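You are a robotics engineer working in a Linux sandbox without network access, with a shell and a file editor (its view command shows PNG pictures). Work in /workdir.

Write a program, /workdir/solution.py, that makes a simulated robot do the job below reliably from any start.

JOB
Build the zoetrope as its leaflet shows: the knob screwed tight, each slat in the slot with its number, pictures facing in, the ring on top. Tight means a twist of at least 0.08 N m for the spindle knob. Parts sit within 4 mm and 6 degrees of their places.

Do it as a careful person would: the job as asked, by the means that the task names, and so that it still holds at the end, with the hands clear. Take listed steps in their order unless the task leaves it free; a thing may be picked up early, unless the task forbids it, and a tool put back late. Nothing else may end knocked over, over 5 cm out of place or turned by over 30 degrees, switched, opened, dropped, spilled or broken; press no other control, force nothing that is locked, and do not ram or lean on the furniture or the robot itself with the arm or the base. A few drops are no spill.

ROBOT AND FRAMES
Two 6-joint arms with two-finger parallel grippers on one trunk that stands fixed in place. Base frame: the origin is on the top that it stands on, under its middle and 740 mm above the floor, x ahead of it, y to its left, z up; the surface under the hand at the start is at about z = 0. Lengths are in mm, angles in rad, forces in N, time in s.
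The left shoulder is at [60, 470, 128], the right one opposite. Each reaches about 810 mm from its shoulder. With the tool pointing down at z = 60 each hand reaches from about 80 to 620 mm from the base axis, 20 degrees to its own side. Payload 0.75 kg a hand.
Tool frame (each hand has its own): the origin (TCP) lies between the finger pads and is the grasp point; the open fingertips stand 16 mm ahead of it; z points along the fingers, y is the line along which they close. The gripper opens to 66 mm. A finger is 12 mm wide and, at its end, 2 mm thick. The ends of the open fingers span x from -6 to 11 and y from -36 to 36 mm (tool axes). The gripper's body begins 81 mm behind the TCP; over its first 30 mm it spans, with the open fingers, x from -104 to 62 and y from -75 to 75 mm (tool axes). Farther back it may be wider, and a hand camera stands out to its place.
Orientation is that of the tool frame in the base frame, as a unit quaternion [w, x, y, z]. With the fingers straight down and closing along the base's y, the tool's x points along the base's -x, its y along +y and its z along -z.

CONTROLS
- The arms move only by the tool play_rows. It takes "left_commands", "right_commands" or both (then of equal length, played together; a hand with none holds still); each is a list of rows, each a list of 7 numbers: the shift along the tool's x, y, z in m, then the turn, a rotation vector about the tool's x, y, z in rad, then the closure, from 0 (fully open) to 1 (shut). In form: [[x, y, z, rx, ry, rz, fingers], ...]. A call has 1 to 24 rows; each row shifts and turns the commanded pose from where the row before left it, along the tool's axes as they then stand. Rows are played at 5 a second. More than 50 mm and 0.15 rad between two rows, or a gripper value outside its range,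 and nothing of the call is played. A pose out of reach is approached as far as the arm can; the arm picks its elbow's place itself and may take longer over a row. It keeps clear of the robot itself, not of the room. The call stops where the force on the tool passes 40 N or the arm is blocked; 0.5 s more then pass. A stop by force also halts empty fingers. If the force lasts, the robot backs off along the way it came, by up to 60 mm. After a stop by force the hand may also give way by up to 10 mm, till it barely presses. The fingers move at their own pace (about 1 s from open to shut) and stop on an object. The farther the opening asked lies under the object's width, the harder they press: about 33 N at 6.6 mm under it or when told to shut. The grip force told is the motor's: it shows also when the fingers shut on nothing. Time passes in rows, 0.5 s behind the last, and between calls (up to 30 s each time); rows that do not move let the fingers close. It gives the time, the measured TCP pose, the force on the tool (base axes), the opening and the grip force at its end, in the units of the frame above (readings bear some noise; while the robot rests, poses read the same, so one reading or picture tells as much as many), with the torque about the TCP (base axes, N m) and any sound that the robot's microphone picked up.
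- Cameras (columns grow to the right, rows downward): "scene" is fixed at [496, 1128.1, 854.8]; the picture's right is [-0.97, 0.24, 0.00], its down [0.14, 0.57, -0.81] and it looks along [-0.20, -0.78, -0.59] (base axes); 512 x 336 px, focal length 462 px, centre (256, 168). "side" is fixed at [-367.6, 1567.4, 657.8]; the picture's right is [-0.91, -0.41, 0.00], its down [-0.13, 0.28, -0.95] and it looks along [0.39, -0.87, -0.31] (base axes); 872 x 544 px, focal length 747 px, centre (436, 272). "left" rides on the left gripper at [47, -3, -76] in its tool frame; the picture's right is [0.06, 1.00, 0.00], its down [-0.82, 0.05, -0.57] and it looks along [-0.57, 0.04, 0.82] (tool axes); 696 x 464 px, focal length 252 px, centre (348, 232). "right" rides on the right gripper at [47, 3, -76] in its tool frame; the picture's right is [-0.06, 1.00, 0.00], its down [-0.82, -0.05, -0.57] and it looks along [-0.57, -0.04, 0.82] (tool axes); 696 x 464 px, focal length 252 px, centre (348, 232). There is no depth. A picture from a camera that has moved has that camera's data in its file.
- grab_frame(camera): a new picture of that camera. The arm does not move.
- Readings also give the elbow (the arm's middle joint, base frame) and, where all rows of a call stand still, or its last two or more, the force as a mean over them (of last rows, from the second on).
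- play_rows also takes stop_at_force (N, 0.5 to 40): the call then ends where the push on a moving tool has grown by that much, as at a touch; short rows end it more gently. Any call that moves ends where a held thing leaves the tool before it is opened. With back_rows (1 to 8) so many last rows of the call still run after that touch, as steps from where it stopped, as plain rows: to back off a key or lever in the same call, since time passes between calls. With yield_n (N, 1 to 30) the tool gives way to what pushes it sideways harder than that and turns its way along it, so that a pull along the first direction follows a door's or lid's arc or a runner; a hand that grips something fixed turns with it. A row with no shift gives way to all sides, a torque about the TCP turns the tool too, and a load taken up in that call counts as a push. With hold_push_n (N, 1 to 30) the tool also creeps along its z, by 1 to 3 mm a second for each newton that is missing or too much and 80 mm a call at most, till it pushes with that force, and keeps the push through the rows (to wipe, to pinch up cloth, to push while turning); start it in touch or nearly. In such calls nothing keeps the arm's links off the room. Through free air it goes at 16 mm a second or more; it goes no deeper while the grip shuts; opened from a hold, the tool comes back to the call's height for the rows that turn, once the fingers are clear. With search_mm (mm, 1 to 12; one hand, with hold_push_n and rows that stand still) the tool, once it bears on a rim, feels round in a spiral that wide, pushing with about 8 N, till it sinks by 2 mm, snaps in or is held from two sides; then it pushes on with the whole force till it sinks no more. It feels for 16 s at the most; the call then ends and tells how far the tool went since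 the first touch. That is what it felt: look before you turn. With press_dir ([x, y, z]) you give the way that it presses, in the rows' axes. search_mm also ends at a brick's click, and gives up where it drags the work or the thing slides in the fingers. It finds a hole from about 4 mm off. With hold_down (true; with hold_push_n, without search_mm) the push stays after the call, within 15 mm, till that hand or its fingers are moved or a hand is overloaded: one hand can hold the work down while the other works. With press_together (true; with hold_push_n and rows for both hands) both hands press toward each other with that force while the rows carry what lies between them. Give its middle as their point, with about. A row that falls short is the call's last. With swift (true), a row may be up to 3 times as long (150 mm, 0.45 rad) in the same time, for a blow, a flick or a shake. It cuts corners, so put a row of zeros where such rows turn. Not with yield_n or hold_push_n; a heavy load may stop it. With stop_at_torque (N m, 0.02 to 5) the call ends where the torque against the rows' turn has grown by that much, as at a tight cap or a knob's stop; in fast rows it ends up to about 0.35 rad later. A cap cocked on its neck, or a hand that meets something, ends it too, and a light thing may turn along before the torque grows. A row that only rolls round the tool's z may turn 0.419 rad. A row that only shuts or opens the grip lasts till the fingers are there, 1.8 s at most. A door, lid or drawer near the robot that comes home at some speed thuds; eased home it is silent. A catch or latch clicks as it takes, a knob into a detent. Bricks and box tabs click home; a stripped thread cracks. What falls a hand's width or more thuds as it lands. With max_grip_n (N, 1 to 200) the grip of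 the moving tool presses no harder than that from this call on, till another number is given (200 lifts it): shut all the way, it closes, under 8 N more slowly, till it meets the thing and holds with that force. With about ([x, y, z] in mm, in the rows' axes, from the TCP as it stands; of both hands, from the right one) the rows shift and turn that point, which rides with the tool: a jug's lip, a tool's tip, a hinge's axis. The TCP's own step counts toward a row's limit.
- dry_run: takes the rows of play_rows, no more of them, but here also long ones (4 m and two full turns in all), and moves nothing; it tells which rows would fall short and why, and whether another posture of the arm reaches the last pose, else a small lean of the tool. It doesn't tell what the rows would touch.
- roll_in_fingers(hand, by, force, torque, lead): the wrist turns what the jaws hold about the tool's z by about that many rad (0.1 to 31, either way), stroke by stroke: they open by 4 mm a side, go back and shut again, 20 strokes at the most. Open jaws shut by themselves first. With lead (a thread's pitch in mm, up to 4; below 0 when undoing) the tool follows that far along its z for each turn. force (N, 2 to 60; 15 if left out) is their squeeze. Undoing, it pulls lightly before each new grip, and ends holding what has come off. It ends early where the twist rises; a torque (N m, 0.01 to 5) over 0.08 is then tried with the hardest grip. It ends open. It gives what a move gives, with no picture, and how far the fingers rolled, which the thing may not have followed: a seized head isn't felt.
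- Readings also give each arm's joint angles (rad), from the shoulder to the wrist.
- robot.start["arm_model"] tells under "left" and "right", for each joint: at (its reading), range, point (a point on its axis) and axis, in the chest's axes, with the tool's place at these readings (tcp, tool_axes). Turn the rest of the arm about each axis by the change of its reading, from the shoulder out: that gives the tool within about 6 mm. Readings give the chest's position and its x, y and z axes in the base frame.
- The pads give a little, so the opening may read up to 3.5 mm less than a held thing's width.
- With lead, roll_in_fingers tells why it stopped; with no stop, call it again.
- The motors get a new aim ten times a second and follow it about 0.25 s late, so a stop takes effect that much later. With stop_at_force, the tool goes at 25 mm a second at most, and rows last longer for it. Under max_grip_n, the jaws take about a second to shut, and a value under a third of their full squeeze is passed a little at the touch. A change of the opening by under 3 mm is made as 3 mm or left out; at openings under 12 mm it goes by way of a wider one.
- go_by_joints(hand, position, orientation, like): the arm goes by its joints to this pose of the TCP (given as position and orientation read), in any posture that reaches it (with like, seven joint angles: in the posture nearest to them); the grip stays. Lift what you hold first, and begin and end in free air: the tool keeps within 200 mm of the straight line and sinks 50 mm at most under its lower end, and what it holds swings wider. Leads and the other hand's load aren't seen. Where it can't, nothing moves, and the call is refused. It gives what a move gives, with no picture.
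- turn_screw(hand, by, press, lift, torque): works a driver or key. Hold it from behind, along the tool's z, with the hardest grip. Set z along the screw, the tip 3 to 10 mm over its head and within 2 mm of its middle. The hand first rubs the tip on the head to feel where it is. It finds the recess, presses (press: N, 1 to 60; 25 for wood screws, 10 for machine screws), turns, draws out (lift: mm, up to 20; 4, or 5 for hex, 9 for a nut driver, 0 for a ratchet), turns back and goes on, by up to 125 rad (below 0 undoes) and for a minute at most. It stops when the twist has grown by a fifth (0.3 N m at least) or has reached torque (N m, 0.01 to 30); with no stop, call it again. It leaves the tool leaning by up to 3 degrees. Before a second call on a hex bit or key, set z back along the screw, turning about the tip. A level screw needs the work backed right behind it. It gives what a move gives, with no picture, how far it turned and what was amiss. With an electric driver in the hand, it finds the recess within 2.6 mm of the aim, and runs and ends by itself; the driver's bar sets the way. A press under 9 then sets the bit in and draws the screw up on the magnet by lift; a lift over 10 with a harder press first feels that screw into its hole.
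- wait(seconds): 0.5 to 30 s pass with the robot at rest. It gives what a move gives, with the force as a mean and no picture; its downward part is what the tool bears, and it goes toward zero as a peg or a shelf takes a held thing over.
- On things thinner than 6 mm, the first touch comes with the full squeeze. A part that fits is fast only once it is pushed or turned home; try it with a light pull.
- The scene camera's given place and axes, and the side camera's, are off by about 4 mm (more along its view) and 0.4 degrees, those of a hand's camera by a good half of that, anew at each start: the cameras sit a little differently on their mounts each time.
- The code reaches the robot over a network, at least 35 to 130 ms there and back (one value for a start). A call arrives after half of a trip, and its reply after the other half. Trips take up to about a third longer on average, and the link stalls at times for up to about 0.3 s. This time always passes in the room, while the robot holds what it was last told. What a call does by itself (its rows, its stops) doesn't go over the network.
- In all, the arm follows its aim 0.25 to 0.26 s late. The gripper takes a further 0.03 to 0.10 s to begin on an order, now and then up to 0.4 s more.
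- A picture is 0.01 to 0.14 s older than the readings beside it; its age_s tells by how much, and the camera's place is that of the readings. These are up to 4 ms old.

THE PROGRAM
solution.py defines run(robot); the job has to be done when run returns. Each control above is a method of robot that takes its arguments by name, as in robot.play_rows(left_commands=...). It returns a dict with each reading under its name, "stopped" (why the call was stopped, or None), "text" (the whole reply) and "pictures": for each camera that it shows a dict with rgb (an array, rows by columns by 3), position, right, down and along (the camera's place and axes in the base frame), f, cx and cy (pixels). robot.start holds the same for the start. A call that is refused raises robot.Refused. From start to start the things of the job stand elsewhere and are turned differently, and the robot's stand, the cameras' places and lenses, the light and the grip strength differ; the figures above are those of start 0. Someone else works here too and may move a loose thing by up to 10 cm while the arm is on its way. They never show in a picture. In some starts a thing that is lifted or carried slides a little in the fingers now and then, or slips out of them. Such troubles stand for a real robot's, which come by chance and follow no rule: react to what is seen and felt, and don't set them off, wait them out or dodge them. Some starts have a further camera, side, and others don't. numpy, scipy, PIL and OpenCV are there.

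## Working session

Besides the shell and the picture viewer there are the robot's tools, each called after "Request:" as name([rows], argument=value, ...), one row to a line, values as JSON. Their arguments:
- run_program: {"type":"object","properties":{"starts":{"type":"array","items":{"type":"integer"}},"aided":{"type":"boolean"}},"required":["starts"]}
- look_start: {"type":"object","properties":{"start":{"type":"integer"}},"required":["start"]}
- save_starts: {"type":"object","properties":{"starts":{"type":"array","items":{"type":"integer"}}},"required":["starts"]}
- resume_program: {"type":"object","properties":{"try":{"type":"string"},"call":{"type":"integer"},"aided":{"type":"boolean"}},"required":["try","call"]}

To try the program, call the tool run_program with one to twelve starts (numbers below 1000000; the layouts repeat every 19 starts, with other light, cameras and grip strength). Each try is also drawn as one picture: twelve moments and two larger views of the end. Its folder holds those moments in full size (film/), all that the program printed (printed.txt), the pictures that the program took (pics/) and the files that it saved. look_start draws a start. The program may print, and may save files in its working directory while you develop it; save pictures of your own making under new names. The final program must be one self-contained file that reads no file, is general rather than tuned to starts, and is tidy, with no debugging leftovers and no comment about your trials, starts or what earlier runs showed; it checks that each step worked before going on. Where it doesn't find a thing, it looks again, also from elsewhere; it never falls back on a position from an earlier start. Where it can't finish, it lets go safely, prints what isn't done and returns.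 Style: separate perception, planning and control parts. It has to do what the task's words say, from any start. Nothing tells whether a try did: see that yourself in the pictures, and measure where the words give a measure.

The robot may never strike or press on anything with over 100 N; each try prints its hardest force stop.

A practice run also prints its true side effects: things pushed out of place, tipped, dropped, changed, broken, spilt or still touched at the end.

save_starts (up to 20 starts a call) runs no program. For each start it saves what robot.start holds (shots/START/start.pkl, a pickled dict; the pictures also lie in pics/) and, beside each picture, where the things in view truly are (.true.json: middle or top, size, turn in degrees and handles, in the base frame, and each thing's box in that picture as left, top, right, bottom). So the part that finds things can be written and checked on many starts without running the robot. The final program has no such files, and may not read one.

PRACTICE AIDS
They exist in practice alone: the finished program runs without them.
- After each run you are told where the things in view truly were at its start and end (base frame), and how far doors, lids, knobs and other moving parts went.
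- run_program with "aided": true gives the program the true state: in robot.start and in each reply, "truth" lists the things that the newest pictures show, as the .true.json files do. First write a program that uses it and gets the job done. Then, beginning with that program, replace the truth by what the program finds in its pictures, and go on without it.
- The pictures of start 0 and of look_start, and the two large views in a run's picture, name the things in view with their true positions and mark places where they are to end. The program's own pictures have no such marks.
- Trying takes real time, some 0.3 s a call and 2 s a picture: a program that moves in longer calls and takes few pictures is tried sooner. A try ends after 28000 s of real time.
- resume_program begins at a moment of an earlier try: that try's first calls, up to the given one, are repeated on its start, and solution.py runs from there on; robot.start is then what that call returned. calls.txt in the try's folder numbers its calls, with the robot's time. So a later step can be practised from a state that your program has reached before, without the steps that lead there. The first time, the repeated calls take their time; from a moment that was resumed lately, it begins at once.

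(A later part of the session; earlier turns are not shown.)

```bash
cd /workdir && cat src/50_plan* src/55_grips*
```

```text
# ======================================================================================
# Planning: room to move
# ======================================================================================

FIXTURES = [drum(50, 0, 100), drum(25, 100, 500)]       # the robot's mast
ARM_BASE = [drum(108, 0, 8), drum(68, 0, 170)]
RACK = box((-10, 10), (-BOARD_HALF, BOARD_HALF), (BOARD_TOP, RACK_BAR))
BOARD_EDGES = np.r_[box(np.arange(BOARD_NEAR, BOARD_FAR, 5), (-BOARD_HALF, BOARD_HALF), [BOARD_TOP]),
                    box((BOARD_NEAR, BOARD_FAR), np.arange(-BOARD_HALF, BOARD_HALF + 1, 5), [BOARD_TOP])]


def surface(hulls, spacing):
    """Points spread over the faces of convex bodies."""
    points = []
    for corners in hulls:
        for a, b, c in corners[ConvexHull(corners).simplices]:
            count = 1 + int(max(length(b - a), length(c - a), length(c - b)) / spacing)
            points += [a + ((b - a) * i + (c - a) * j) / count for i in range(count + 1) for j in range(count + 1 - i)]
    points = np.array(points)
    return points[np.unique(np.round(points / spacing), axis=0, return_index=True)[1]]


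@functools.lru_cache(None)
def surface_of(name):
    special = {"mast": FIXTURES, "arm base": ARM_BASE, "rack": [RACK], "hand": hand_hulls(FULL_GAP)}
    return surface(special.get(name) or bodies(name), 14 if name in ("leaflet", "mast", "arm base", "hand") else 5)


def hand_hulls(gap):
    """The two fingers, the gripper's body and the wrist."""
    finger = np.concatenate([box(xs, (gap / 2, gap / 2 + thickness), [z]) for xs, thickness, z in (
        ((-1, 9), 2, FINGER_TIP), ((-8, 13), 11, -4), ((-20, 20), 27, -40), ((-20, 24), 30, -80))])
    return [finger, finger * (1, -1, 1), box((-104, 62), (-75, 75), (-79, -150)), box((-45, 45), (-45, 45), (-150, -245))]


class Room:
    """Tells how near a hand, with what it holds, comes to the things round it."""

    def __init__(self, scene, cloud, hulls):
        self.scene, self.cloud, self.corners = scene, cloud.astype(np.float32), np.concatenate(hulls)
        self.planes = [np.unique(np.round(ConvexHull(hull).equations, 4), axis=0).astype(np.float32) for hull in hulls]
        self.extent = self.corners.min(0) - 60, self.corners.max(0) + 60

    def side_gap(self, tool):
        local = (self.cloud - tool[:3, 3].astype(np.float32)) @ tool[:3, :3].astype(np.float32)
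        local = local[((local > self.extent[0]) & (local < self.extent[1])).all(1)].T
        return min(float((planes[:, :3] @ local + planes[:, 3:]).max(0).min(initial=60)) for planes in self.planes)

    def floor_gap(self, tool, skirt=2.0):
        corners = carry(tool, self.corners)
        return float((corners[:, 2] - self.scene.floor(corners, skirt)).min())

    def gap(self, tool):
        return min(self.side_gap(tool), self.floor_gap(tool) - 8)


class Planner:
    """Chooses poses for the hands, and ways between them."""

    MARGINS = (22.0, 13.0, 6.0)

    def __init__(self, scene, arms):
        self.scene, self.arms = scene, arms

    def cloud(self, but=()):
        """Points on everything that stands on the table."""
        frames = [*self.scene.things(but).items(), ("mast", pose()), *(("rack", b) for b in self.scene.boards.values())]
        frames += [("arm base", pose(arm.chain.shoulder * (1, 1, 0))) for arm in self.arms]
        return np.concatenate([carry(frame, surface_of(name)) for name, frame in frames])

    def room(self, arm, gap=None, but=(), other_hand=True):
        clouds, hulls = [self.cloud([*but, *(each.load for each in self.arms)])], hand_hulls(arm.gap if gap is None else gap)
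        for other in self.arms:
            if other is not arm and other_hand:
                clouds.append(carry(other.tool, surface_of("hand")))
                if other.load:
                    clouds.append(carry(other.tool @ other.in_hand, surface_of(other.load)))
        if arm.load:
            hulls.append(carry(arm.in_hand, np.concatenate(bodies(arm.load))))
        return Room(self.scene, np.concatenate(clouds), hulls)

    def effort(self, arm, tool):
        """How awkward a pose is for an arm; infinite where it is out of reach."""
        joints = arm.calibration.joints_for(arm.side, tool, 0.07)
        if joints is None or joints[4] < 0.25:
            return math.inf
        bend = joints[2] - arm.chain.kink
        return 4 * max(0, 1.15 - bend) ** 2 + 2 * max(0, bend - 2.4) ** 2 + 0.12 * joints[5] ** 2 + 0.3 * joints[3] ** 2

    def best_pose(self, arm, options, room, enough=10.0):
        """Of (cost, pose, stand-off) options, the cheapest with room, as (cost, pose); or (inf, None)."""
        best = math.inf, None
        for cost, tool, off in sorted(options, key=lambda option: option[0]):
            if cost >= best[0]:
                break
            ends = [tool, shifted(tool, off)]
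            cost += max(self.effort(arm, end) for end in ends)
            if cost < best[0] and room.floor_gap(tool) > 0.5:
                gap = min(room.side_gap(shifted(tool, off * share)) for share in (0, 0.3, 0.6, 1))
                cost += 6 * max(0, 1 - gap / enough) ** 2 + sum(room.floor_gap(tool, skirt) < 0 for skirt in (5, 8, 12))
                if gap > 0.15 * enough and cost < best[0]:
                    best = cost, tool
        return best

    def viewpoint(self, arm, point, distance, swing=0.0, lean=10 * DEG, row=105):
        """A pose from which the hand's camera has a point in its open upper part, or None."""
        ray = CAMERA[arm.side][:3, :3] @ unit([0, (row - 232) / 252, 1])
        facing, options = heading(point - arm.chain.shoulder) + swing, []
        for yaw, tip, far in itertools.product(np.arange(-180, 180, 20) * DEG, np.arange(-30, 50, 15) * DEG, (1, 1.3)):
            axes = tool_axes(facing + yaw, lean + tip)
            tool = pose(point - axes @ (CAMERA[arm.side][:3, 3] + far * distance * ray), axes)
            options.append((yaw ** 2 + 3 * tip ** 2 + 3 * (far - 1), tool, 0 * Z))
        return self.best_pose(arm, options, self.room(arm), 40)[1]

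    def route(self, arm, goal):
        """Joint angles through which the arm reaches the goal's with as much room to spare as can be had."""
        room = self.room(arm)
        for margin in self.MARGINS:
            corners = self.route_with(arm, goal, room, margin)
            if corners:
                return corners
        raise Trouble(f"the {arm.side} hand has no free way")

    def route_with(self, arm, goal, room, margin):
        """The shortest way that keeps a margin from things, except near ends that are nearer to them; or None."""
        def true_tool(joints):
            return arm.calibration.true_tool(arm.side, joints, arm.chain.forward(joints))

        def apart(first, second):
            twist = twist_between(first, second)
            return length(twist[3:]) + 130 * length(twist[:3])

        def spare(tool):
            return room.gap(tool) - min(margin, *(gap - 3 + margin / 110 * apart(end, tool) for end, gap in ends))

        def is_open(first, second):
            span, share = 600 * np.abs(second - first)[:3].sum() + 250 * np.abs(second - first)[3:].sum() + 1, 0.0
            while share < 1:
                extra = spare(true_tool(first + share * (second - first)))
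                if extra < 0:
                    return False
                share += (10 + extra) / span
            return True

        ends = [(tool, room.gap(tool)) for tool in (arm.tool, true_tool(goal))]
        if is_open(arm.joints, goal):
            return [goal]
        nodes = [arm.joints, goal] + [via for via in self.vias(arm, goal) if spare(true_tool(via)) > 0]
        places = np.array([arm.chain.forward(node)[:3, 3] for node in nodes]) * (1, 1, 1.6)
        costs = np.linalg.norm(places[:, None] - places, axis=2) + 30
        costs += 40 * np.linalg.norm(np.array(nodes)[:, None] - nodes, axis=2)
        checked = set()
        while True:
            before, path = dijkstra(costs, indices=0, return_predecessors=True)[1], [1]
            if before[1] < 0:
                return None
            while path[0]:
                path.insert(0, before[path[0]])
            for leg in set(zip(path, path[1:])) - checked:
                checked.add(leg)
                if not is_open(nodes[leg[0]], nodes[leg[1]]):
                    costs[leg] = 0
                    break
            else:
                return [nodes[index] for index in path[1:]]

    def vias(self, arm, goal):
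        """Joint angles of poses along the way, raised and drawn in."""
        for share in (0, 0.25, 0.5, 0.75, 1):
            tool = arm.chain.forward(arm.joints + share * (goal - arm.joints))
            out = (tool[:3, 3] - arm.chain.shoulder) * (1, 1, 0)
            for rise, radius in itertools.product((0, 35, 80, 150), (length(out), length(out) - 60, 390, 290)):
                joints = arm.chain.solve(shifted(tool, rise * Z + unit(out) * radius - out), 0.05)
                if joints is not None and (rise or radius != length(out)):
                    yield joints


# ======================================================================================
# Planning: grips, and where to put things
# ======================================================================================

STAND_OFF = 45.0
YAWS = np.arange(-180, 180, 15) * DEG
Grip = namedtuple("Grip", "arm hold gap")     # hold: the tool's pose in the part's frame


def grip_width(name):
    if name in TUBES:
        return 2 * TUBES[name].radius
    widths = {"foot": 2 * SPINDLE_RADIUS, "disc": 2 * HUB_RADIUS, "ring": RING_RADIUS + 1 - RING_INNER}
    return widths.get(name, SLAT_THICKNESS)


def pinch(point, axes, depth, middle=PAD_MIDDLE):
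    """The tool's pose with a point between its pads, so deep behind the fingertips."""
    return pose(point, axes) @ pose((-middle, 0, depth - FINGER_TIP))


def tube_grips(name, frame):
    """(cost, pose) of the ways to take a small part by its round wall, standing or lying."""
    radius, height = TUBES[name][:2]
    centre, lying = carry(frame, height / 2 * Z), tilt_of(frame) > 45 * DEG
    under = radius if lying else height / 2
    if lying:
        ways = itertools.product(heading(frame[:3, 2]) + np.array([0, math.pi]), np.array([55, 48, 42, -35]) * DEG)
    else:
        ways = itertools.product(YAWS, np.array([0, 20, 32, 44, 54, -20, -32]) * DEG)
    for yaw, lean in ways:
        depth = np.clip((under - 1.5 - 5 * abs(math.sin(lean))) / math.cos(lean), 3, 8)
        rise = max(0, 1.5 + 5 * abs(math.sin(lean)) + depth * math.cos(lean) - under)
        axes = tool_axes(yaw, lean) if lying else turn_onto(Z, frame[:3, 2]) @ tool_axes(yaw, lean)
        middle = 0 if name == "knob" and not lean else PAD_MIDDLE
        yield (0 if lying or not lean else 3 + 2 * lean ** 2), pinch(centre + rise * Z, axes, depth, middle)


def grips(name, frame):
    """(cost, pose) of the ways to take a part."""
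    if name in TUBES:
        return list(tube_grips(name, frame))
    if name == "ring":
        wall = (RING_RADIUS + 1 + RING_INNER) / 2
        holds = [pinch(wall * toward(yaw) + 3 * Z, tool_axes(yaw + sign * math.pi / 2), 0)
                 for yaw in YAWS for sign in (1, -1)]
    elif name in NUMBERS:
        holds = [pinch(SLAT_HEIGHT * Z, tool_axes(sign * math.pi / 2), 17) for sign in (1, -1)]
    else:
        holds = [pinch({"foot": 54, "disc": 12}[name] * Z, tool_axes(yaw), 0) for yaw in YAWS]
    return [(0, frame @ hold) for hold in holds]


def work_seat(planner):
    """The place on the disc's rim at which both hands set slats in best; x points outward."""
    def cost(seat):
        options = [(0, tool, 25 * seat[:3, 0]) for _, tool in grips(1, seat)]
        return max(planner.best_pose(arm, options, room, 25)[0] for arm in planner.arms) + 0.05 * seat[0, 0]

    scene = planner.scene
    room = Room(scene, planner.cloud(scene.mounted), hand_hulls(20))
    rim_top = pose(SLOT_RADIUS * X + (SEATS["disc"] + RIM_TOP) * Z)
    return min((pose(scene.axis, turn(angle * Z)) @ rim_top for angle in YAWS), key=cost)


def turn_to_work(planner, number):
    """How far the disc has to turn to bring a slot to the work place."""
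    return wrapped(heading(work_seat(planner)[:3, 0]) - heading(planner.scene.seat(number)[:3, 0]))


def choose_grip(planner, name):
    """The hand and the hold that make a part easiest to take and to mount."""
    def onward(arm, hold):
        if name in NUMBERS:
            return planner.effort(arm, work @ hold)
        if name == "disc":
            return min(3, planner.effort(arm, pose(scene.axis + SPINDLE_TOP * Z, work[:3, :3] @ turn(30 * DEG * Z)) @ hold))
        return 0

    scene, best = planner.scene, (math.inf, None)
    frame, work = scene.frame(name), work_seat(planner)
    sunk = scene.floor(frame[:3, 3]) - carry(frame, np.concatenate(bodies(name)))[:, 2].min()
    frame = shifted(frame, max(0, sunk) * Z)
    for arm, spare in itertools.product(planner.arms, (22, 12)):
        gap = grip_width(name) + spare
        options = [(cost + 6 / spare + onward(arm, inverse(frame) @ tool), tool, STAND_OFF * Z)
                   for cost, tool in grips(name, frame)]
        cost, tool = planner.best_pose(arm, options, planner.room(arm, gap, [name], other_hand=False))
        if cost < best[0]:
            best = cost, Grip(arm, inverse(frame) @ tool, gap)
    if best[1] is None:
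        raise Trouble(f"no hand can take the {title(name)}")
    return best[1]


def choose_placing(planner, arm, place, turn_cost=0.0):
    """(cost, frame) of the part in hand standing at a place, turned as suits the arm best."""
    options = [(turn_cost * yaw ** 2, place @ pose(axes=turn(yaw * Z)) @ inverse(arm.in_hand), 35 * Z) for yaw in YAWS]
    room = Room(planner.scene, planner.cloud([arm.load, *planner.scene.mounted]), hand_hulls(arm.gap + 16))
    cost, tool = planner.best_pose(arm, options, room)
    return cost, None if tool is None else tool @ arm.in_hand


def spot_gaps(planner, spots, but=()):
    """How far each spot on the table is from the nearest thing or board's edge."""
    cloud = np.concatenate([planner.cloud(but), *(carry(board, BOARD_EDGES) for board in planner.scene.boards.values())])
    return cKDTree(cloud[cloud[:, 2] < 150, :2]).query(np.asarray(spots)[..., :2])[0]


def better_site(planner):
    """A spot to slide the foot to, at which both hands reach it clearly better than where it stands; or None."""
    def cost(spots):
        reach = np.max([np.linalg.norm((spots - arm.chain.shoulder)[..., :2], axis=-1) for arm in planner.arms], 0)
        return reach + 0.15 * np.linalg.norm(spots - start, axis=-1)

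    start, spots = planner.scene.axis, box(np.arange(235, 340, 5), np.arange(-60, 100, 5), [0])
    shares = np.linspace(0, 1, 12)[:, None]
    gaps = spot_gaps(planner, start + shares[..., None] * (spots - start), planner.scene.mounted) - FOOT_RADIUS
    spots = spots[(gaps > np.minimum(18, gaps[0] - 2 + 30 * shares)).all(0) & (cost(spots) < cost(start) - 15)]
    return spots[cost(spots).argmin()] if len(spots) else None


def title(name):
    return f"slat {name}" if name in NUMBERS else name


def choose_turning(planner, angle):
    """The grip, on the disc's rim or on a slat in it, for turning it by this angle; and the width that it takes."""
    scene, best = planner.scene, (math.inf, None, None)
    disc, onward = scene.frame("disc"), turned_about(scene.axis, angle * Z)
    for arm, number in itertools.product(planner.arms, NUMBERS):
        seated = number in scene.mounted
        width = SLAT_THICKNESS if seated else DISC_RADIUS - RIM_INNER
        tip = (0, 0, SLAT_HEIGHT - SLOT_DEPTH - 17) if seated else ((DISC_RADIUS + RIM_INNER) / 2 - SLOT_RADIUS, 0, -6)
        tools = [disc @ slot_frame(number) @ pinch(tip, tool_axes(sign * math.pi / 2), 0) for sign in (1, -1)]
        options = [(planner.effort(arm, onward @ tool), tool, STAND_OFF * Z) for tool in tools
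                   if abs(wrapped(heading(-tool[:3, 0]) - heading(tool[:3, 3] - arm.chain.shoulder)) + angle) < 2.6]
        cost, tool = planner.best_pose(arm, options, planner.room(arm, width + 14, ["disc", number], other_hand=False))
        if cost < best[0]:
            best = cost, Grip(arm, inverse(disc) @ tool, width + 14), width
    if best[1] is None:
        raise Trouble("no hand can turn the disc")
    return best[1:]
```

```bash
cd /workdir && cat src/60_arm*
```

```text
# ======================================================================================
# Control: one arm
# ======================================================================================

class Arm:
    """Moves one hand through true poses, making up for its joints' friction and errors."""

    SLACK = np.array([3, 10, 7, 3, 3, 3]) / 1000    # a joint stops this far short of its aim,
    SAG = np.array([0, 8, 0, 0, 0, 0]) / 1000       # and gravity adds this
    JITTER = np.array([2, 2.5, 2.5, 2, 2, 2]) / 1000
    SHOULDER, ROLL = np.eye(6)[[1, 5]]
    SUBSETS = [np.array(bits) for bits in itertools.product((False, True), repeat=6)]

    def __init__(self, robot, side, calibration):
        self.robot, self.side, self.calibration = robot, side, calibration
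        self.chain = calibration.chains[side]
        self.closure, self.parked = 0.0, False
        self.load = self.in_hand = self.as_taken = None     # what it holds, and that thing's pose in the tool's frame
        self.camera_offsets, self.casts = [], []
        self.take(robot.start)
        self.aim = self.joints.copy()

    def take(self, reply):
        """Stores a reply's readings, with the joint angles refined by the tool's finer pose reading."""
        w, x, y, z = reply[self.side + "_orientation"]
        read = pose(reply[self.side + "_position"], Rotation.from_quat([x, y, z, w]).as_matrix())
        joints = np.array(reply[self.side + "_joint angles"])[Chain.USED]
        weights = np.repeat([1.0, 0.012], 3)
        slopes = np.r_[self.chain.jacobian(joints, read[:3, 3]) * weights[:, None], np.eye(6)]
        misfit = np.r_[twist_between(self.chain.forward(joints), read) * weights, np.zeros(6)]
        self.joints = joints + np.linalg.lstsq(slopes, misfit, rcond=None)[0]
        self.read = pose(read[:3, 3], self.chain.forward(self.joints)[:3, :3])
        self.gap = reply[self.side + "_finger_gap"]
        self.moment = np.array(reply[self.side + "_moment"])
        return reply

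    @property
    def tool(self):
        return self.calibration.true_tool(self.side, self.joints, self.read)

    @property
    def load_frame(self):
        return self.tool @ self.in_hand

    def joints_for(self, tool, margin=0.03):
        joints = self.calibration.joints_for(self.side, tool, margin)
        if joints is None:
            raise Trouble(f"the {self.side} hand cannot reach {np.round(tool[:3, 3])}")
        return joints

    def look(self):
        """A new picture from this hand, with the fingers masked."""
        picture = self.robot.grab_frame(camera=self.side)["pictures"][self.side]
        axes = np.array([picture["right"], picture["down"], picture["along"]]).T
        read = pose(picture["position"], Rotation.from_matrix(axes).as_matrix()) @ inverse(CAMERA[self.side])
        self.camera_offsets.append(read[:3, 3] - self.read[:3, 3])
        view = View(picture, None)
        view.side, view.joints, view.gap = self.side, self.joints, self.gap
        view.read = shifted(read, -np.median(self.camera_offsets, axis=0))
        self.calibration.refresh(view)
        view = view.without(carry(view.tool, hull) for hull in finger_hulls(self.gap))
        self.casts += [cast for cast in [table_cast(view)] if cast is not None]
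        if self.casts:
            view.rgb *= np.median(self.casts, 0)
        return view

    def play(self, aims, **options):
        """Commands these joint angles, one row each. False where the arm was stopped."""
        for first in range(0, len(aims), 24):
            poses = [self.chain.forward(aim) for aim in [self.aim, *aims[first:first + 24]]]
            steps = [inverse(before) @ after for before, after in zip(poses, poses[1:])]
            rows = [[*map(float, np.r_[step[:3, 3] / 1000, turn_of(step[:3, :3])]), self.closure] for step in steps]
            if self.take(self.robot.play_rows(**{self.side + "_commands": rows}, **options))["stopped"]:
                self.aim = self.joints.copy()
                return False
            self.aim = np.array(aims[first:first + 24][-1])
        return True

    def paced(self, corners, speed):
        """Joint angles along a polyline, one for each row, easing in and out; speed is in mm a row."""
        fine = [corners[0]]
        for before, after in zip(corners, corners[1:]):
            count = 1 + int(np.abs(after - before).max() / 0.1)
            fine += [before + (after - before) * (i + 1) / count for i in range(count)]
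        poses = [self.chain.forward(joints) for joints in fine]
        twists = [twist_between(before, after) for before, after in zip(poses, poses[1:])]
        rows = np.r_[0, np.cumsum([max(length(t[3:]) / speed, length(t[:3]) / min(0.11, speed / 150), 1e-6)
                                   for t in twists])]
        ramp = [0.4, 0.7] if rows[-1] > 3 else []
        shares = np.cumsum(ramp + [1.0] * math.ceil(rows[-1] - 2 * sum(ramp)) + ramp[::-1])
        return np.array([np.interp(shares / shares[-1] * rows[-1], rows, joint) for joint in np.array(fine).T]).T

    def follow(self, corners, speed=35.0, free=True, **options):
        """Takes the joints through these readings; a move in free air also corrects the idea of the aim."""
        path = self.paced([self.joints, *corners], speed)
        way, aims = np.clip((self.aim + self.SAG - self.joints) / self.SLACK, -1, 1), []
        for before, after in zip([self.joints, *path], path):
            way = np.clip(way + (after - before) / 0.002, -1, 1)
            aims.append(after + way * self.SLACK - self.SAG)
        done = self.play(aims, **options)
        if done and free:
            self.aim = self.aim + 0.8 * (self.joints - path[-1])
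        return done

    def glide(self, tool, speed=15.0, free=True, **options):
        """Moves the tool along a straight line."""
        start = self.tool
        twist = twist_between(start, tool)
        count = 1 + int(max(length(twist[3:]) / 15, length(twist[:3]) / 0.1))
        corners = [self.joints_for(twisted(start, twist * (i + 1) / count)) for i in range(count)]
        return self.follow(corners, speed, free, **options)

    def nudge(self, change, rows=1, free=True, **options):
        """Moves some joints a little and lets the others rest."""
        wanted = self.joints + change
        start = self.joints + np.sign(change) * self.SLACK - self.SAG
        done = self.play([start + change * (i + 1) / rows for i in range(rows)], **options)
        if done and free:
            self.aim = self.aim + 0.5 * (self.joints - wanted) * (change != 0)
        return done

    def settle(self, tool, tolerance, point=(0, 0, 0), tries=8):
        """Corrects the pose with as few joints as will do. The tolerance is a twist at a point of the tool."""
        for attempt in range(tries + 1):
            now, wanted = self.tool @ pose(point), tool @ pose(point)
            error = twist_between(now, wanted) / tolerance
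            if np.abs(error).max() < 1 or attempt == tries:
                return np.abs(error).max() < 1
            if length(wanted[:3, 3] - now[:3, 3]) > 15:
                self.glide(tool)
                continue
            slopes = self.chain.jacobian(self.joints, now[:3, 3]) / np.asarray(tolerance)[:, None]
            options = []
            for subset in self.SUBSETS[1:]:
                change = np.zeros(6)
                change[subset] = np.linalg.lstsq(np.r_[slopes[:, subset], np.eye(subset.sum()) / 0.05],
                                                 np.r_[error, np.zeros(subset.sum())], rcond=None)[0]
                jitter = ((slopes * self.JITTER)[:, subset] ** 2).sum()
                options.append((length(error - slopes @ change) ** 2 + 0.15 * jitter, change))
            self.nudge(min(options, key=lambda option: option[0])[1])

    def set_gap(self, gap):
        """Opens or shuts the fingers and waits for them."""
        closure = float(np.clip(1 - gap / FULL_GAP, 0, 1))
        if closure != self.closure:
            self.closure = closure
            self.play([self.aim] * 2)

    def relax(self):
        """Takes back whatever the command has beyond where the tool is."""
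        self.follow([self.joints])

    def above(self, tool, depth):
        """The pose from which the shoulder alone lowers the tool to this one."""
        joints = self.joints_for(tool) - self.SHOULDER * depth / length((tool[:3, 3] - self.chain.shoulder)[:2])
        return self.calibration.true_tool(self.side, joints, self.chain.forward(joints))

    def lower(self, depth, rows=3, free=False):
        """Lowers the tool by the shoulder alone, which keeps its course and presses softly."""
        return self.nudge(self.SHOULDER * depth / length((self.tool[:3, 3] - self.chain.shoulder)[:2]), rows, free)

    def roll(self, angle, step=0.4, **options):
        """Turns the last joint's aim and leaves the others."""
        rows = math.ceil(abs(angle) / step)
        return self.play([self.aim + self.ROLL * angle * (i + 1) / rows for i in range(rows)], **options)

    def drag(self, shift):
        """Slides a heavy thing over the table, taking some of its weight and leading it as far as it trails."""
        start, lead, count = self.tool, 10 * Z, 1 + int(length(shift) / 20)
        for share in np.minimum(np.arange(1, count + 3) / count, 1):
            goal = shifted(start, shift * share)
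            if not self.play(self.paced([self.aim, self.joints_for(shifted(goal, lead)) - self.SAG], 6)):
                break
            lead = np.clip(lead + 0.6 * (goal - self.tool)[:3, 3] * (1, 1, 0), -25, 25)
        self.relax()

    def feel_round(self, width):
        """Presses lightly and feels in a spiral for a hole."""
        self.play([self.aim] * 3, hold_push_n=5, search_mm=width)
        self.aim = self.joints.copy()


class Mover:
    """Takes the hands across the table, one at a time."""

    def __init__(self, planner):
        self.planner, self.arms = planner, planner.arms

    def other(self, arm):
        return next(each for each in self.arms if each is not arm)

    def nearest(self, point):
        """The arms without a load, the one nearest to a point first."""
        return sorted((arm for arm in self.arms if not arm.load), key=lambda arm: length(point - arm.chain.shoulder))

    def travel(self, arm, tool):
        other = self.other(arm)
        if not other.load:
            self.park(other)
        arm.parked = False
        if not arm.follow(self.planner.route(arm, arm.joints_for(tool))):
            raise Trouble(f"the {arm.side} hand was stopped on its way")

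    def park(self, arm):
        if not arm.parked:
            sign = np.sign(arm.chain.shoulder[1])
            goal = arm.joints_for(pose((300, 340 * sign, 260), tool_axes(-0.5 * sign)))
            arm.parked = arm.follow(self.planner.route(arm, goal))
```

```bash
cd /workdir && cat src/70_look*
```

```text
# ======================================================================================
# Perception: going to look
# ======================================================================================

class Lookout:
    """Finds things with the hands' cameras and keeps the scene up to date."""

    # The right hand's places: heading from its shoulder, radius, height, lean. The left hand's mirror them.
    SURVEY = ((72, 340, 320, 10), (60, 210, 320, -5), (5, 190, 320, -5), (0, 400, 320, 10), (28, 400, 340, 22),
              (18, 290, 240, 32))
    FURTHER = ((100, 260, 300, -10), (45, 300, 260, 0), (-25, 250, 300, 0), (-12, 440, 260, 20), (12, 460, 260, 20),
               (50, 440, 300, 5))
    STUDY = ((0, 0, 250), (35, 18, 220), (-35, -8, 220))    # swing, lean, distance
    LOOSE = {"foot": spread(0.01 * DEG, (60, 60, 0.1)), "disc": spread(np.array([5, 5, 20]) * DEG, (60, 60, 4))}
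    MOVED = spread((0, 0, 20 * DEG), (60, 60, 0))

    def __init__(self, calibration, scene, planner, mover):
        self.calibration, self.scene, self.planner, self.mover = calibration, scene, planner, mover
        self.dial_read = False

    def look_at(self, arm, point, distance, **options):
        """A view of a point, or None where the hand cannot get one."""
        tool = self.planner.viewpoint(arm, point, distance, **options)
        if tool is None:
            return None
        if not arm.load:
            arm.set_gap(FULL_GAP)
        self.mover.travel(arm, tool)
        return arm.look()

    def sweep(self, arm, places):
        views = []
        for swing, radius, height, lean in places:
            yaw = -np.sign(arm.chain.shoulder[1]) * swing * DEG
            tool = pose(arm.chain.shoulder * (1, 1, 0) + radius * toward(yaw) + height * Z, tool_axes(yaw, lean * DEG))
            if self.planner.effort(arm, tool) < math.inf and self.planner.room(arm, other_hand=False).gap(tool) > 15:
                self.mover.travel(arm, tool)
                views.append(arm.look())
        return views

    def calibrate_mount(self, side, picture):
        """Finds how a camera sits on its hand, from the open fingers in its picture."""
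        view = View(picture, self.calibration.mount(side))
        fit = fit_outline([view], lambda eye: finger_outline(FULL_GAP), pose(), spread(0.3 * DEG, 2.5), (10, 6, 3, 2, 1.5))
        self.calibration.observe_fingers(side, fit)

    def survey(self):
        """Calibrates both arms and notes where everything is."""
        views = []
        for arm in self.mover.arms:
            own = self.sweep(arm, self.SURVEY)
            for name, view in itertools.product(("disc", "foot"), own):
                self.sight(view, name)
            views += own
            self.note_furniture(views)
            for name in ("disc", "foot"):
                if name in self.scene.landmarks and self.mover.nearest(self.scene.frame(name)[:3, 3])[0] is arm or name == "foot":
                    self.study(arm, name)
        self.note_furniture(views)
        for name in ("ring", *TUBES):
            self.scene.hints[name] = self.candidates(views, name)
            if name == "ring" and self.scene.hints[name]:
                self.scene.places[name] = pose(self.scene.hints[name][0])

    def note_furniture(self, views):
        for view in views:
            self.calibration.refresh(view)
        for side, sign in zip(SIDES, (1, -1)):
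            board = spot_board([view for view in views if view.side == side] or views, sign)
            if board is not None:
                self.scene.boards[side] = board
                self.scene.places.update({(side, i): board @ place for i, place in enumerate(RACK_PLACES)})
        leaflet = spot_leaflet(views)
        if leaflet is not None:
            self.scene.places["leaflet"] = leaflet

    def study(self, arm, name, looks=STUDY):
        """Looks at a landmark from several sides, till the arm's calibration foretells the last picture."""
        for _ in range(3):
            if self.scene.frame(name) is None:
                self.find(name)
            for swing, lean, distance in looks:
                before = self.scene.frame(name)
                view = self.look_at(arm, before[:3, 3] + 20 * Z, distance, swing=swing * DEG, lean=lean * DEG)
                seen = view is not None and self.sight(view, name)
            if seen and length(self.scene.frame(name)[:3, 3] - before[:3, 3]) < 3 and self.calibration.misfit < 25:
                return
            self.calibration.distrust(arm.side)
            if not seen:
                self.find(name)
        raise Trouble(f"the {arm.side} hand's pictures of the {name} do not agree")

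    # ----- the foot and the disc

    def unhidden(self, view, name):
        """The view without what the hands hold, the other hand and the parts that are mounted on a landmark."""
        hulls = [carry(arm.load_frame, body) for arm in self.mover.arms if arm.load for body in bodies(arm.load)]
        hulls += [carry(arm.tool, hull) for arm in self.mover.arms if arm.side != view.side for hull in hand_hulls(arm.gap)]
        mounted = self.scene.mounted
        if name in mounted:
            hulls += [carry(self.scene.frame(part), body) for part in mounted[mounted.index(name) + 1:] for body in bodies(part)]
        return view.without(hulls, 3)

    def marks(self, view, name):
        """A landmark's rough pose in a view, with some of its points and their pixels; or None."""
        if name == "disc":
            return spot_disc(view, SEATS[name] if name in self.scene.mounted else BOARD_TOP)
        rough, middle = spot_foot([view]), FOOT_RIM * Z[None]
        return None if rough is None else (rough, middle, view.project(carry(rough, middle)))

    def learn(self, view, name, marks):
        """Fits a landmark near where it is expected and gives the fit to the calibration."""
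        expected = self.scene.landmarks[name]
        covariance, guesses = self.calibration.doubt(view, expected[:3, 3], name), [expected]
        if marks:
            rough, points, pixels = marks
            slots = round(wrapped(heading(expected[:3, 0]) - heading(rough[:3, 0])) / (30 * DEG))
            guesses.append(fit_points(view, points @ turn(slots * 30 * DEG * Z), pixels, expected, covariance))
        if name == "disc" and covariance[2, 2] > DEG ** 2:
            guesses += [expected @ pose(axes=turn(angle * DEG * Z)) for angle in (-8, -3, 3, 8)]
        fit = best_fit([view], self.scene.shape(name), expected, covariance, guesses, (5, 3, 2, 1.5, 1.5))
        return fit.share > 0.72 and fit.count > 45 and self.calibration.observe(view, name, fit)

    def sight(self, view, name):
        """Learns from a landmark in a view, also where it has been moved. False where it doesn't show."""
        view = self.unhidden(self.calibration.refresh(view), name)
        known, marks, covariance = name in self.scene.landmarks, self.marks(view, name), self.calibration.covariance.copy()
        if not (known and self.learn(view, name, marks)):
            if not marks:
                return False
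            if known:
                self.calibration.loosen(name, self.MOVED if name in self.scene.mounted else self.LOOSE[name])
            else:
                self.calibration.set_landmark(name, marks[0], self.LOOSE[name])
            if not self.learn(view, name, marks):
                self.calibration.covariance = covariance
                if not known:
                    del self.scene.landmarks[name]
                return False
            self.dial_read &= name != "disc"
        if name == "disc":
            dial = read_dial(self.calibration.refresh(view), self.scene.landmarks[name])
            if dial is not None:
                self.scene.landmarks[name], self.dial_read = dial, True
        return True

    def confirm_base(self, arm, view=None):
        """Makes sure where the spindle is: from a view at hand, from the free hand, or by a search."""
        name = self.scene.base
        if view is not None and self.sight(view, name):
            return
        for each, distance in itertools.product(self.mover.nearest(self.scene.axis), (260, 340)):
            view = self.look_at(each, self.scene.frame(name)[:3, 3], distance, lean=30 * DEG if arm.load else 10 * DEG)
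            if view is not None and self.sight(view, name):
                return
        self.find(name)

    # ----- loose parts

    def candidates(self, views, name):
        """Places at which the ring or a small part may be."""
        if name == "ring":
            return [frame[:3, 3] for frame in [spot_ring(views)] if frame is not None]
        hulls = self.scene.hulls(but=[name])
        views = [self.calibration.refresh(view).without(hulls, 3) for view in views]
        return [place for place, _ in spot_tubes(views, TUBES[name], self.scene.floor)]

    def recognise(self, view, name):
        """Notes a part's pose where a close view shows it beyond doubt."""
        if name in self.LOOSE:
            return self.sight(view, name)
        for place in self.candidates([view], name)[:3]:
            if name == "ring":
                fit = fit_outline([view], ring_outline, pose(place), spread(4 * DEG, (6, 6, 5)), (8, 5, 3, 2, 1.5))
                score, frame = fit.share * min(1, fit.count / 100), fit.pose
            else:
                score, frame = fit_tube(view, TUBES[name], place) if length(place - view.eye) < 280 else (0, None)
            if score > 0.6:
                self.scene.places[name] = frame
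                for side, board in self.scene.boards.items():
                    near = view.without(self.scene.hulls())
                    self.scene.boards[side] = fit_outline([near], board_outline, board,
                                                          spread((1e-4, 1e-4, 0.5 * DEG), (3, 3, 0.1)), (8, 5, 3, 2)).pose
                return True
        return False

    def searches(self, name):
        """Lists of places to inspect, from ever wider searches."""
        hints = self.scene.hints.pop(name, [])
        yield hints
        for arm in self.mover.nearest(hints[0] if hints else 0 * Z):
            looks = [functools.partial(self.sweep, arm, places) for places in (self.SURVEY, self.FURTHER)]
            if hints:
                looks.insert(0, lambda: [self.look_at(arm, hints[0], 320, swing=swing) for swing in (0.6, -0.6)])
            for look in looks:
                views = [view for view in look() if view is not None]
                if name in self.LOOSE:
                    yield [self.scene.frame(name)[:3, 3] for view in views if self.sight(view, name)][-1:]
                elif views:
                    yield self.candidates(views, name)

    def find(self, name):
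        """Looks for a thing till it is seen from close by."""
        if name in NUMBERS:
            return self.read_racks()
        if name in self.scene.mounted:
            self.scene.hints[name] = [frame[:3, 3] for frame in [self.scene.frame(name)] if frame is not None]
        else:
            self.scene.forget(name)
        tried = []
        for place in itertools.chain.from_iterable(self.searches(name)):
            earlier = sum(length(place - other) < 25 for other in tried)
            if earlier < 2:
                tried.append(place)
                for arm in self.mover.nearest(place):
                    view = self.look_at(arm, place + 10 * Z, 170 if name in TUBES else 260, swing=0.8 * earlier)
                    if view is not None:
                        if self.recognise(view, name):
                            return
                        break
        raise Trouble(f"the {name} is nowhere to be seen")

    def refit(self, view, name):
        """Refines a loose part's pose from just above it. False where it isn't there."""
        if name in self.LOOSE:
            return self.sight(view, name)
        expected = self.scene.frame(name)
        lying = tilt_of(expected) > 45 * DEG
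        covariance = spread(np.array([0.7, 0.7, 4 if lying else 0.7]) * DEG, (2.5, 2.5, 0.6 if name in TUBES else 1))
        fit = best_fit([view], self.scene.shape(name), expected, covariance, jogged(expected, 3), (5, 3, 2, 1.5))
        if fit.share < 0.5 or fit.count < 12:
            return False
        self.scene.places[name] = fit.pose
        return True

    def read_racks(self):
        """Finds the slats that stand in the racks and reads their numbers."""
        wanted = [number for number in NUMBERS if number not in self.scene.mounted]
        frames, scores = [], []
        for arm in self.mover.arms:
            slats, readings = {}, np.zeros((6, 12))
            for along in (-60, 60):
                board = self.scene.boards[arm.side]
                point = carry(board, (0, along, 55))
                view = self.look_at(arm, point, 230, swing=heading(board[:3, 0]) - heading(point - arm.chain.shoulder),
                                    lean=38 * DEG, row=115)
                if view is None:
                    continue
                board = best_fit([view], rack_outline, board, spread(np.array([0.3, 0.3, 1.5]) * DEG, (6, 6, 1.5)),
                                 jogged(board, 6), (6, 4, 3, 2, 1.5)).pose
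                for i, place in enumerate(RACK_PLACES):
                    fit = fit_outline([view], self.scene.shape(1), board @ place, spread(1.2 * DEG, (0.7, 0.7, 0.3)))
                    readings[i] = np.maximum(readings[i], read_slat(view, fit.pose))
                    if (i < 3) == (along < 0) or i not in slats:
                        slats[i] = fit.pose
            frames += list(slats.values())
            scores += list(readings[list(slats)][:, np.array(wanted) - 1])
        for name in [name for name in self.scene.places if name in NUMBERS or isinstance(name, tuple)]:
            del self.scene.places[name]
        for row, column in zip(*linear_sum_assignment(np.array(scores), maximize=True)):
            if scores[row][column] > max(0.7, scores[row].max() - 0.05):
                self.scene.places[wanted[column]] = frames[row]

    # ----- what a hand holds

    def check_load(self, arm):
        """Measures how a part lies in the hand, and gives the view."""
        view, name = arm.look(), arm.load
        shape = (lambda eye: slat_outline(eye, 0, 66)) if name in NUMBERS else self.scene.shape(name)
        if name in TUBES:
            shape = functools.partial(tube_outline, tube=TUBES[name]._replace(contrast=ANY_STEP))
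        taken, pads = view.tool @ arm.as_taken, view.tool @ pose((PAD_MIDDLE, 0, 8))
        covariance = spread_in(pads, np.array([0.4, 1.5, 0.6]) * DEG, (1.5, 0.4, 1.0), taken[:3, 3])
        guesses = [view.tool @ arm.in_hand] + [shifted(taken, step * pads[:3, 0]) for step in (-2, 2)]
        fit = best_fit([view], shape, taken, covariance, guesses, (5, 3, 2, 1.5))
        if fit.share > 0.5:
            arm.in_hand = inverse(view.tool) @ fit.pose
        return view

    def offset_from_seat(self, view, name):
        """The twist from a part's seat to where a view shows it, or None where it doesn't show there."""
        seat = self.scene.seat(name)
        if name in NUMBERS:
            covariance = spread(np.array([2, 2, 1]) * DEG, (1, 1, 3))
        else:
            covariance = spread(3 * DEG, (2, 2, 5)) if name == "ring" else spread(1 * DEG, (0.7, 0.7, 3))
        guesses = [shifted(seat, rise * Z) for rise in (0, 4, 8)]
        fit = best_fit([view], self.scene.shape(name), seat, covariance, guesses, (5, 3, 2, 1.5))
        return twist_between(seat, fit.pose) if fit.share > 0.4 and fit.count > 10 else None
```

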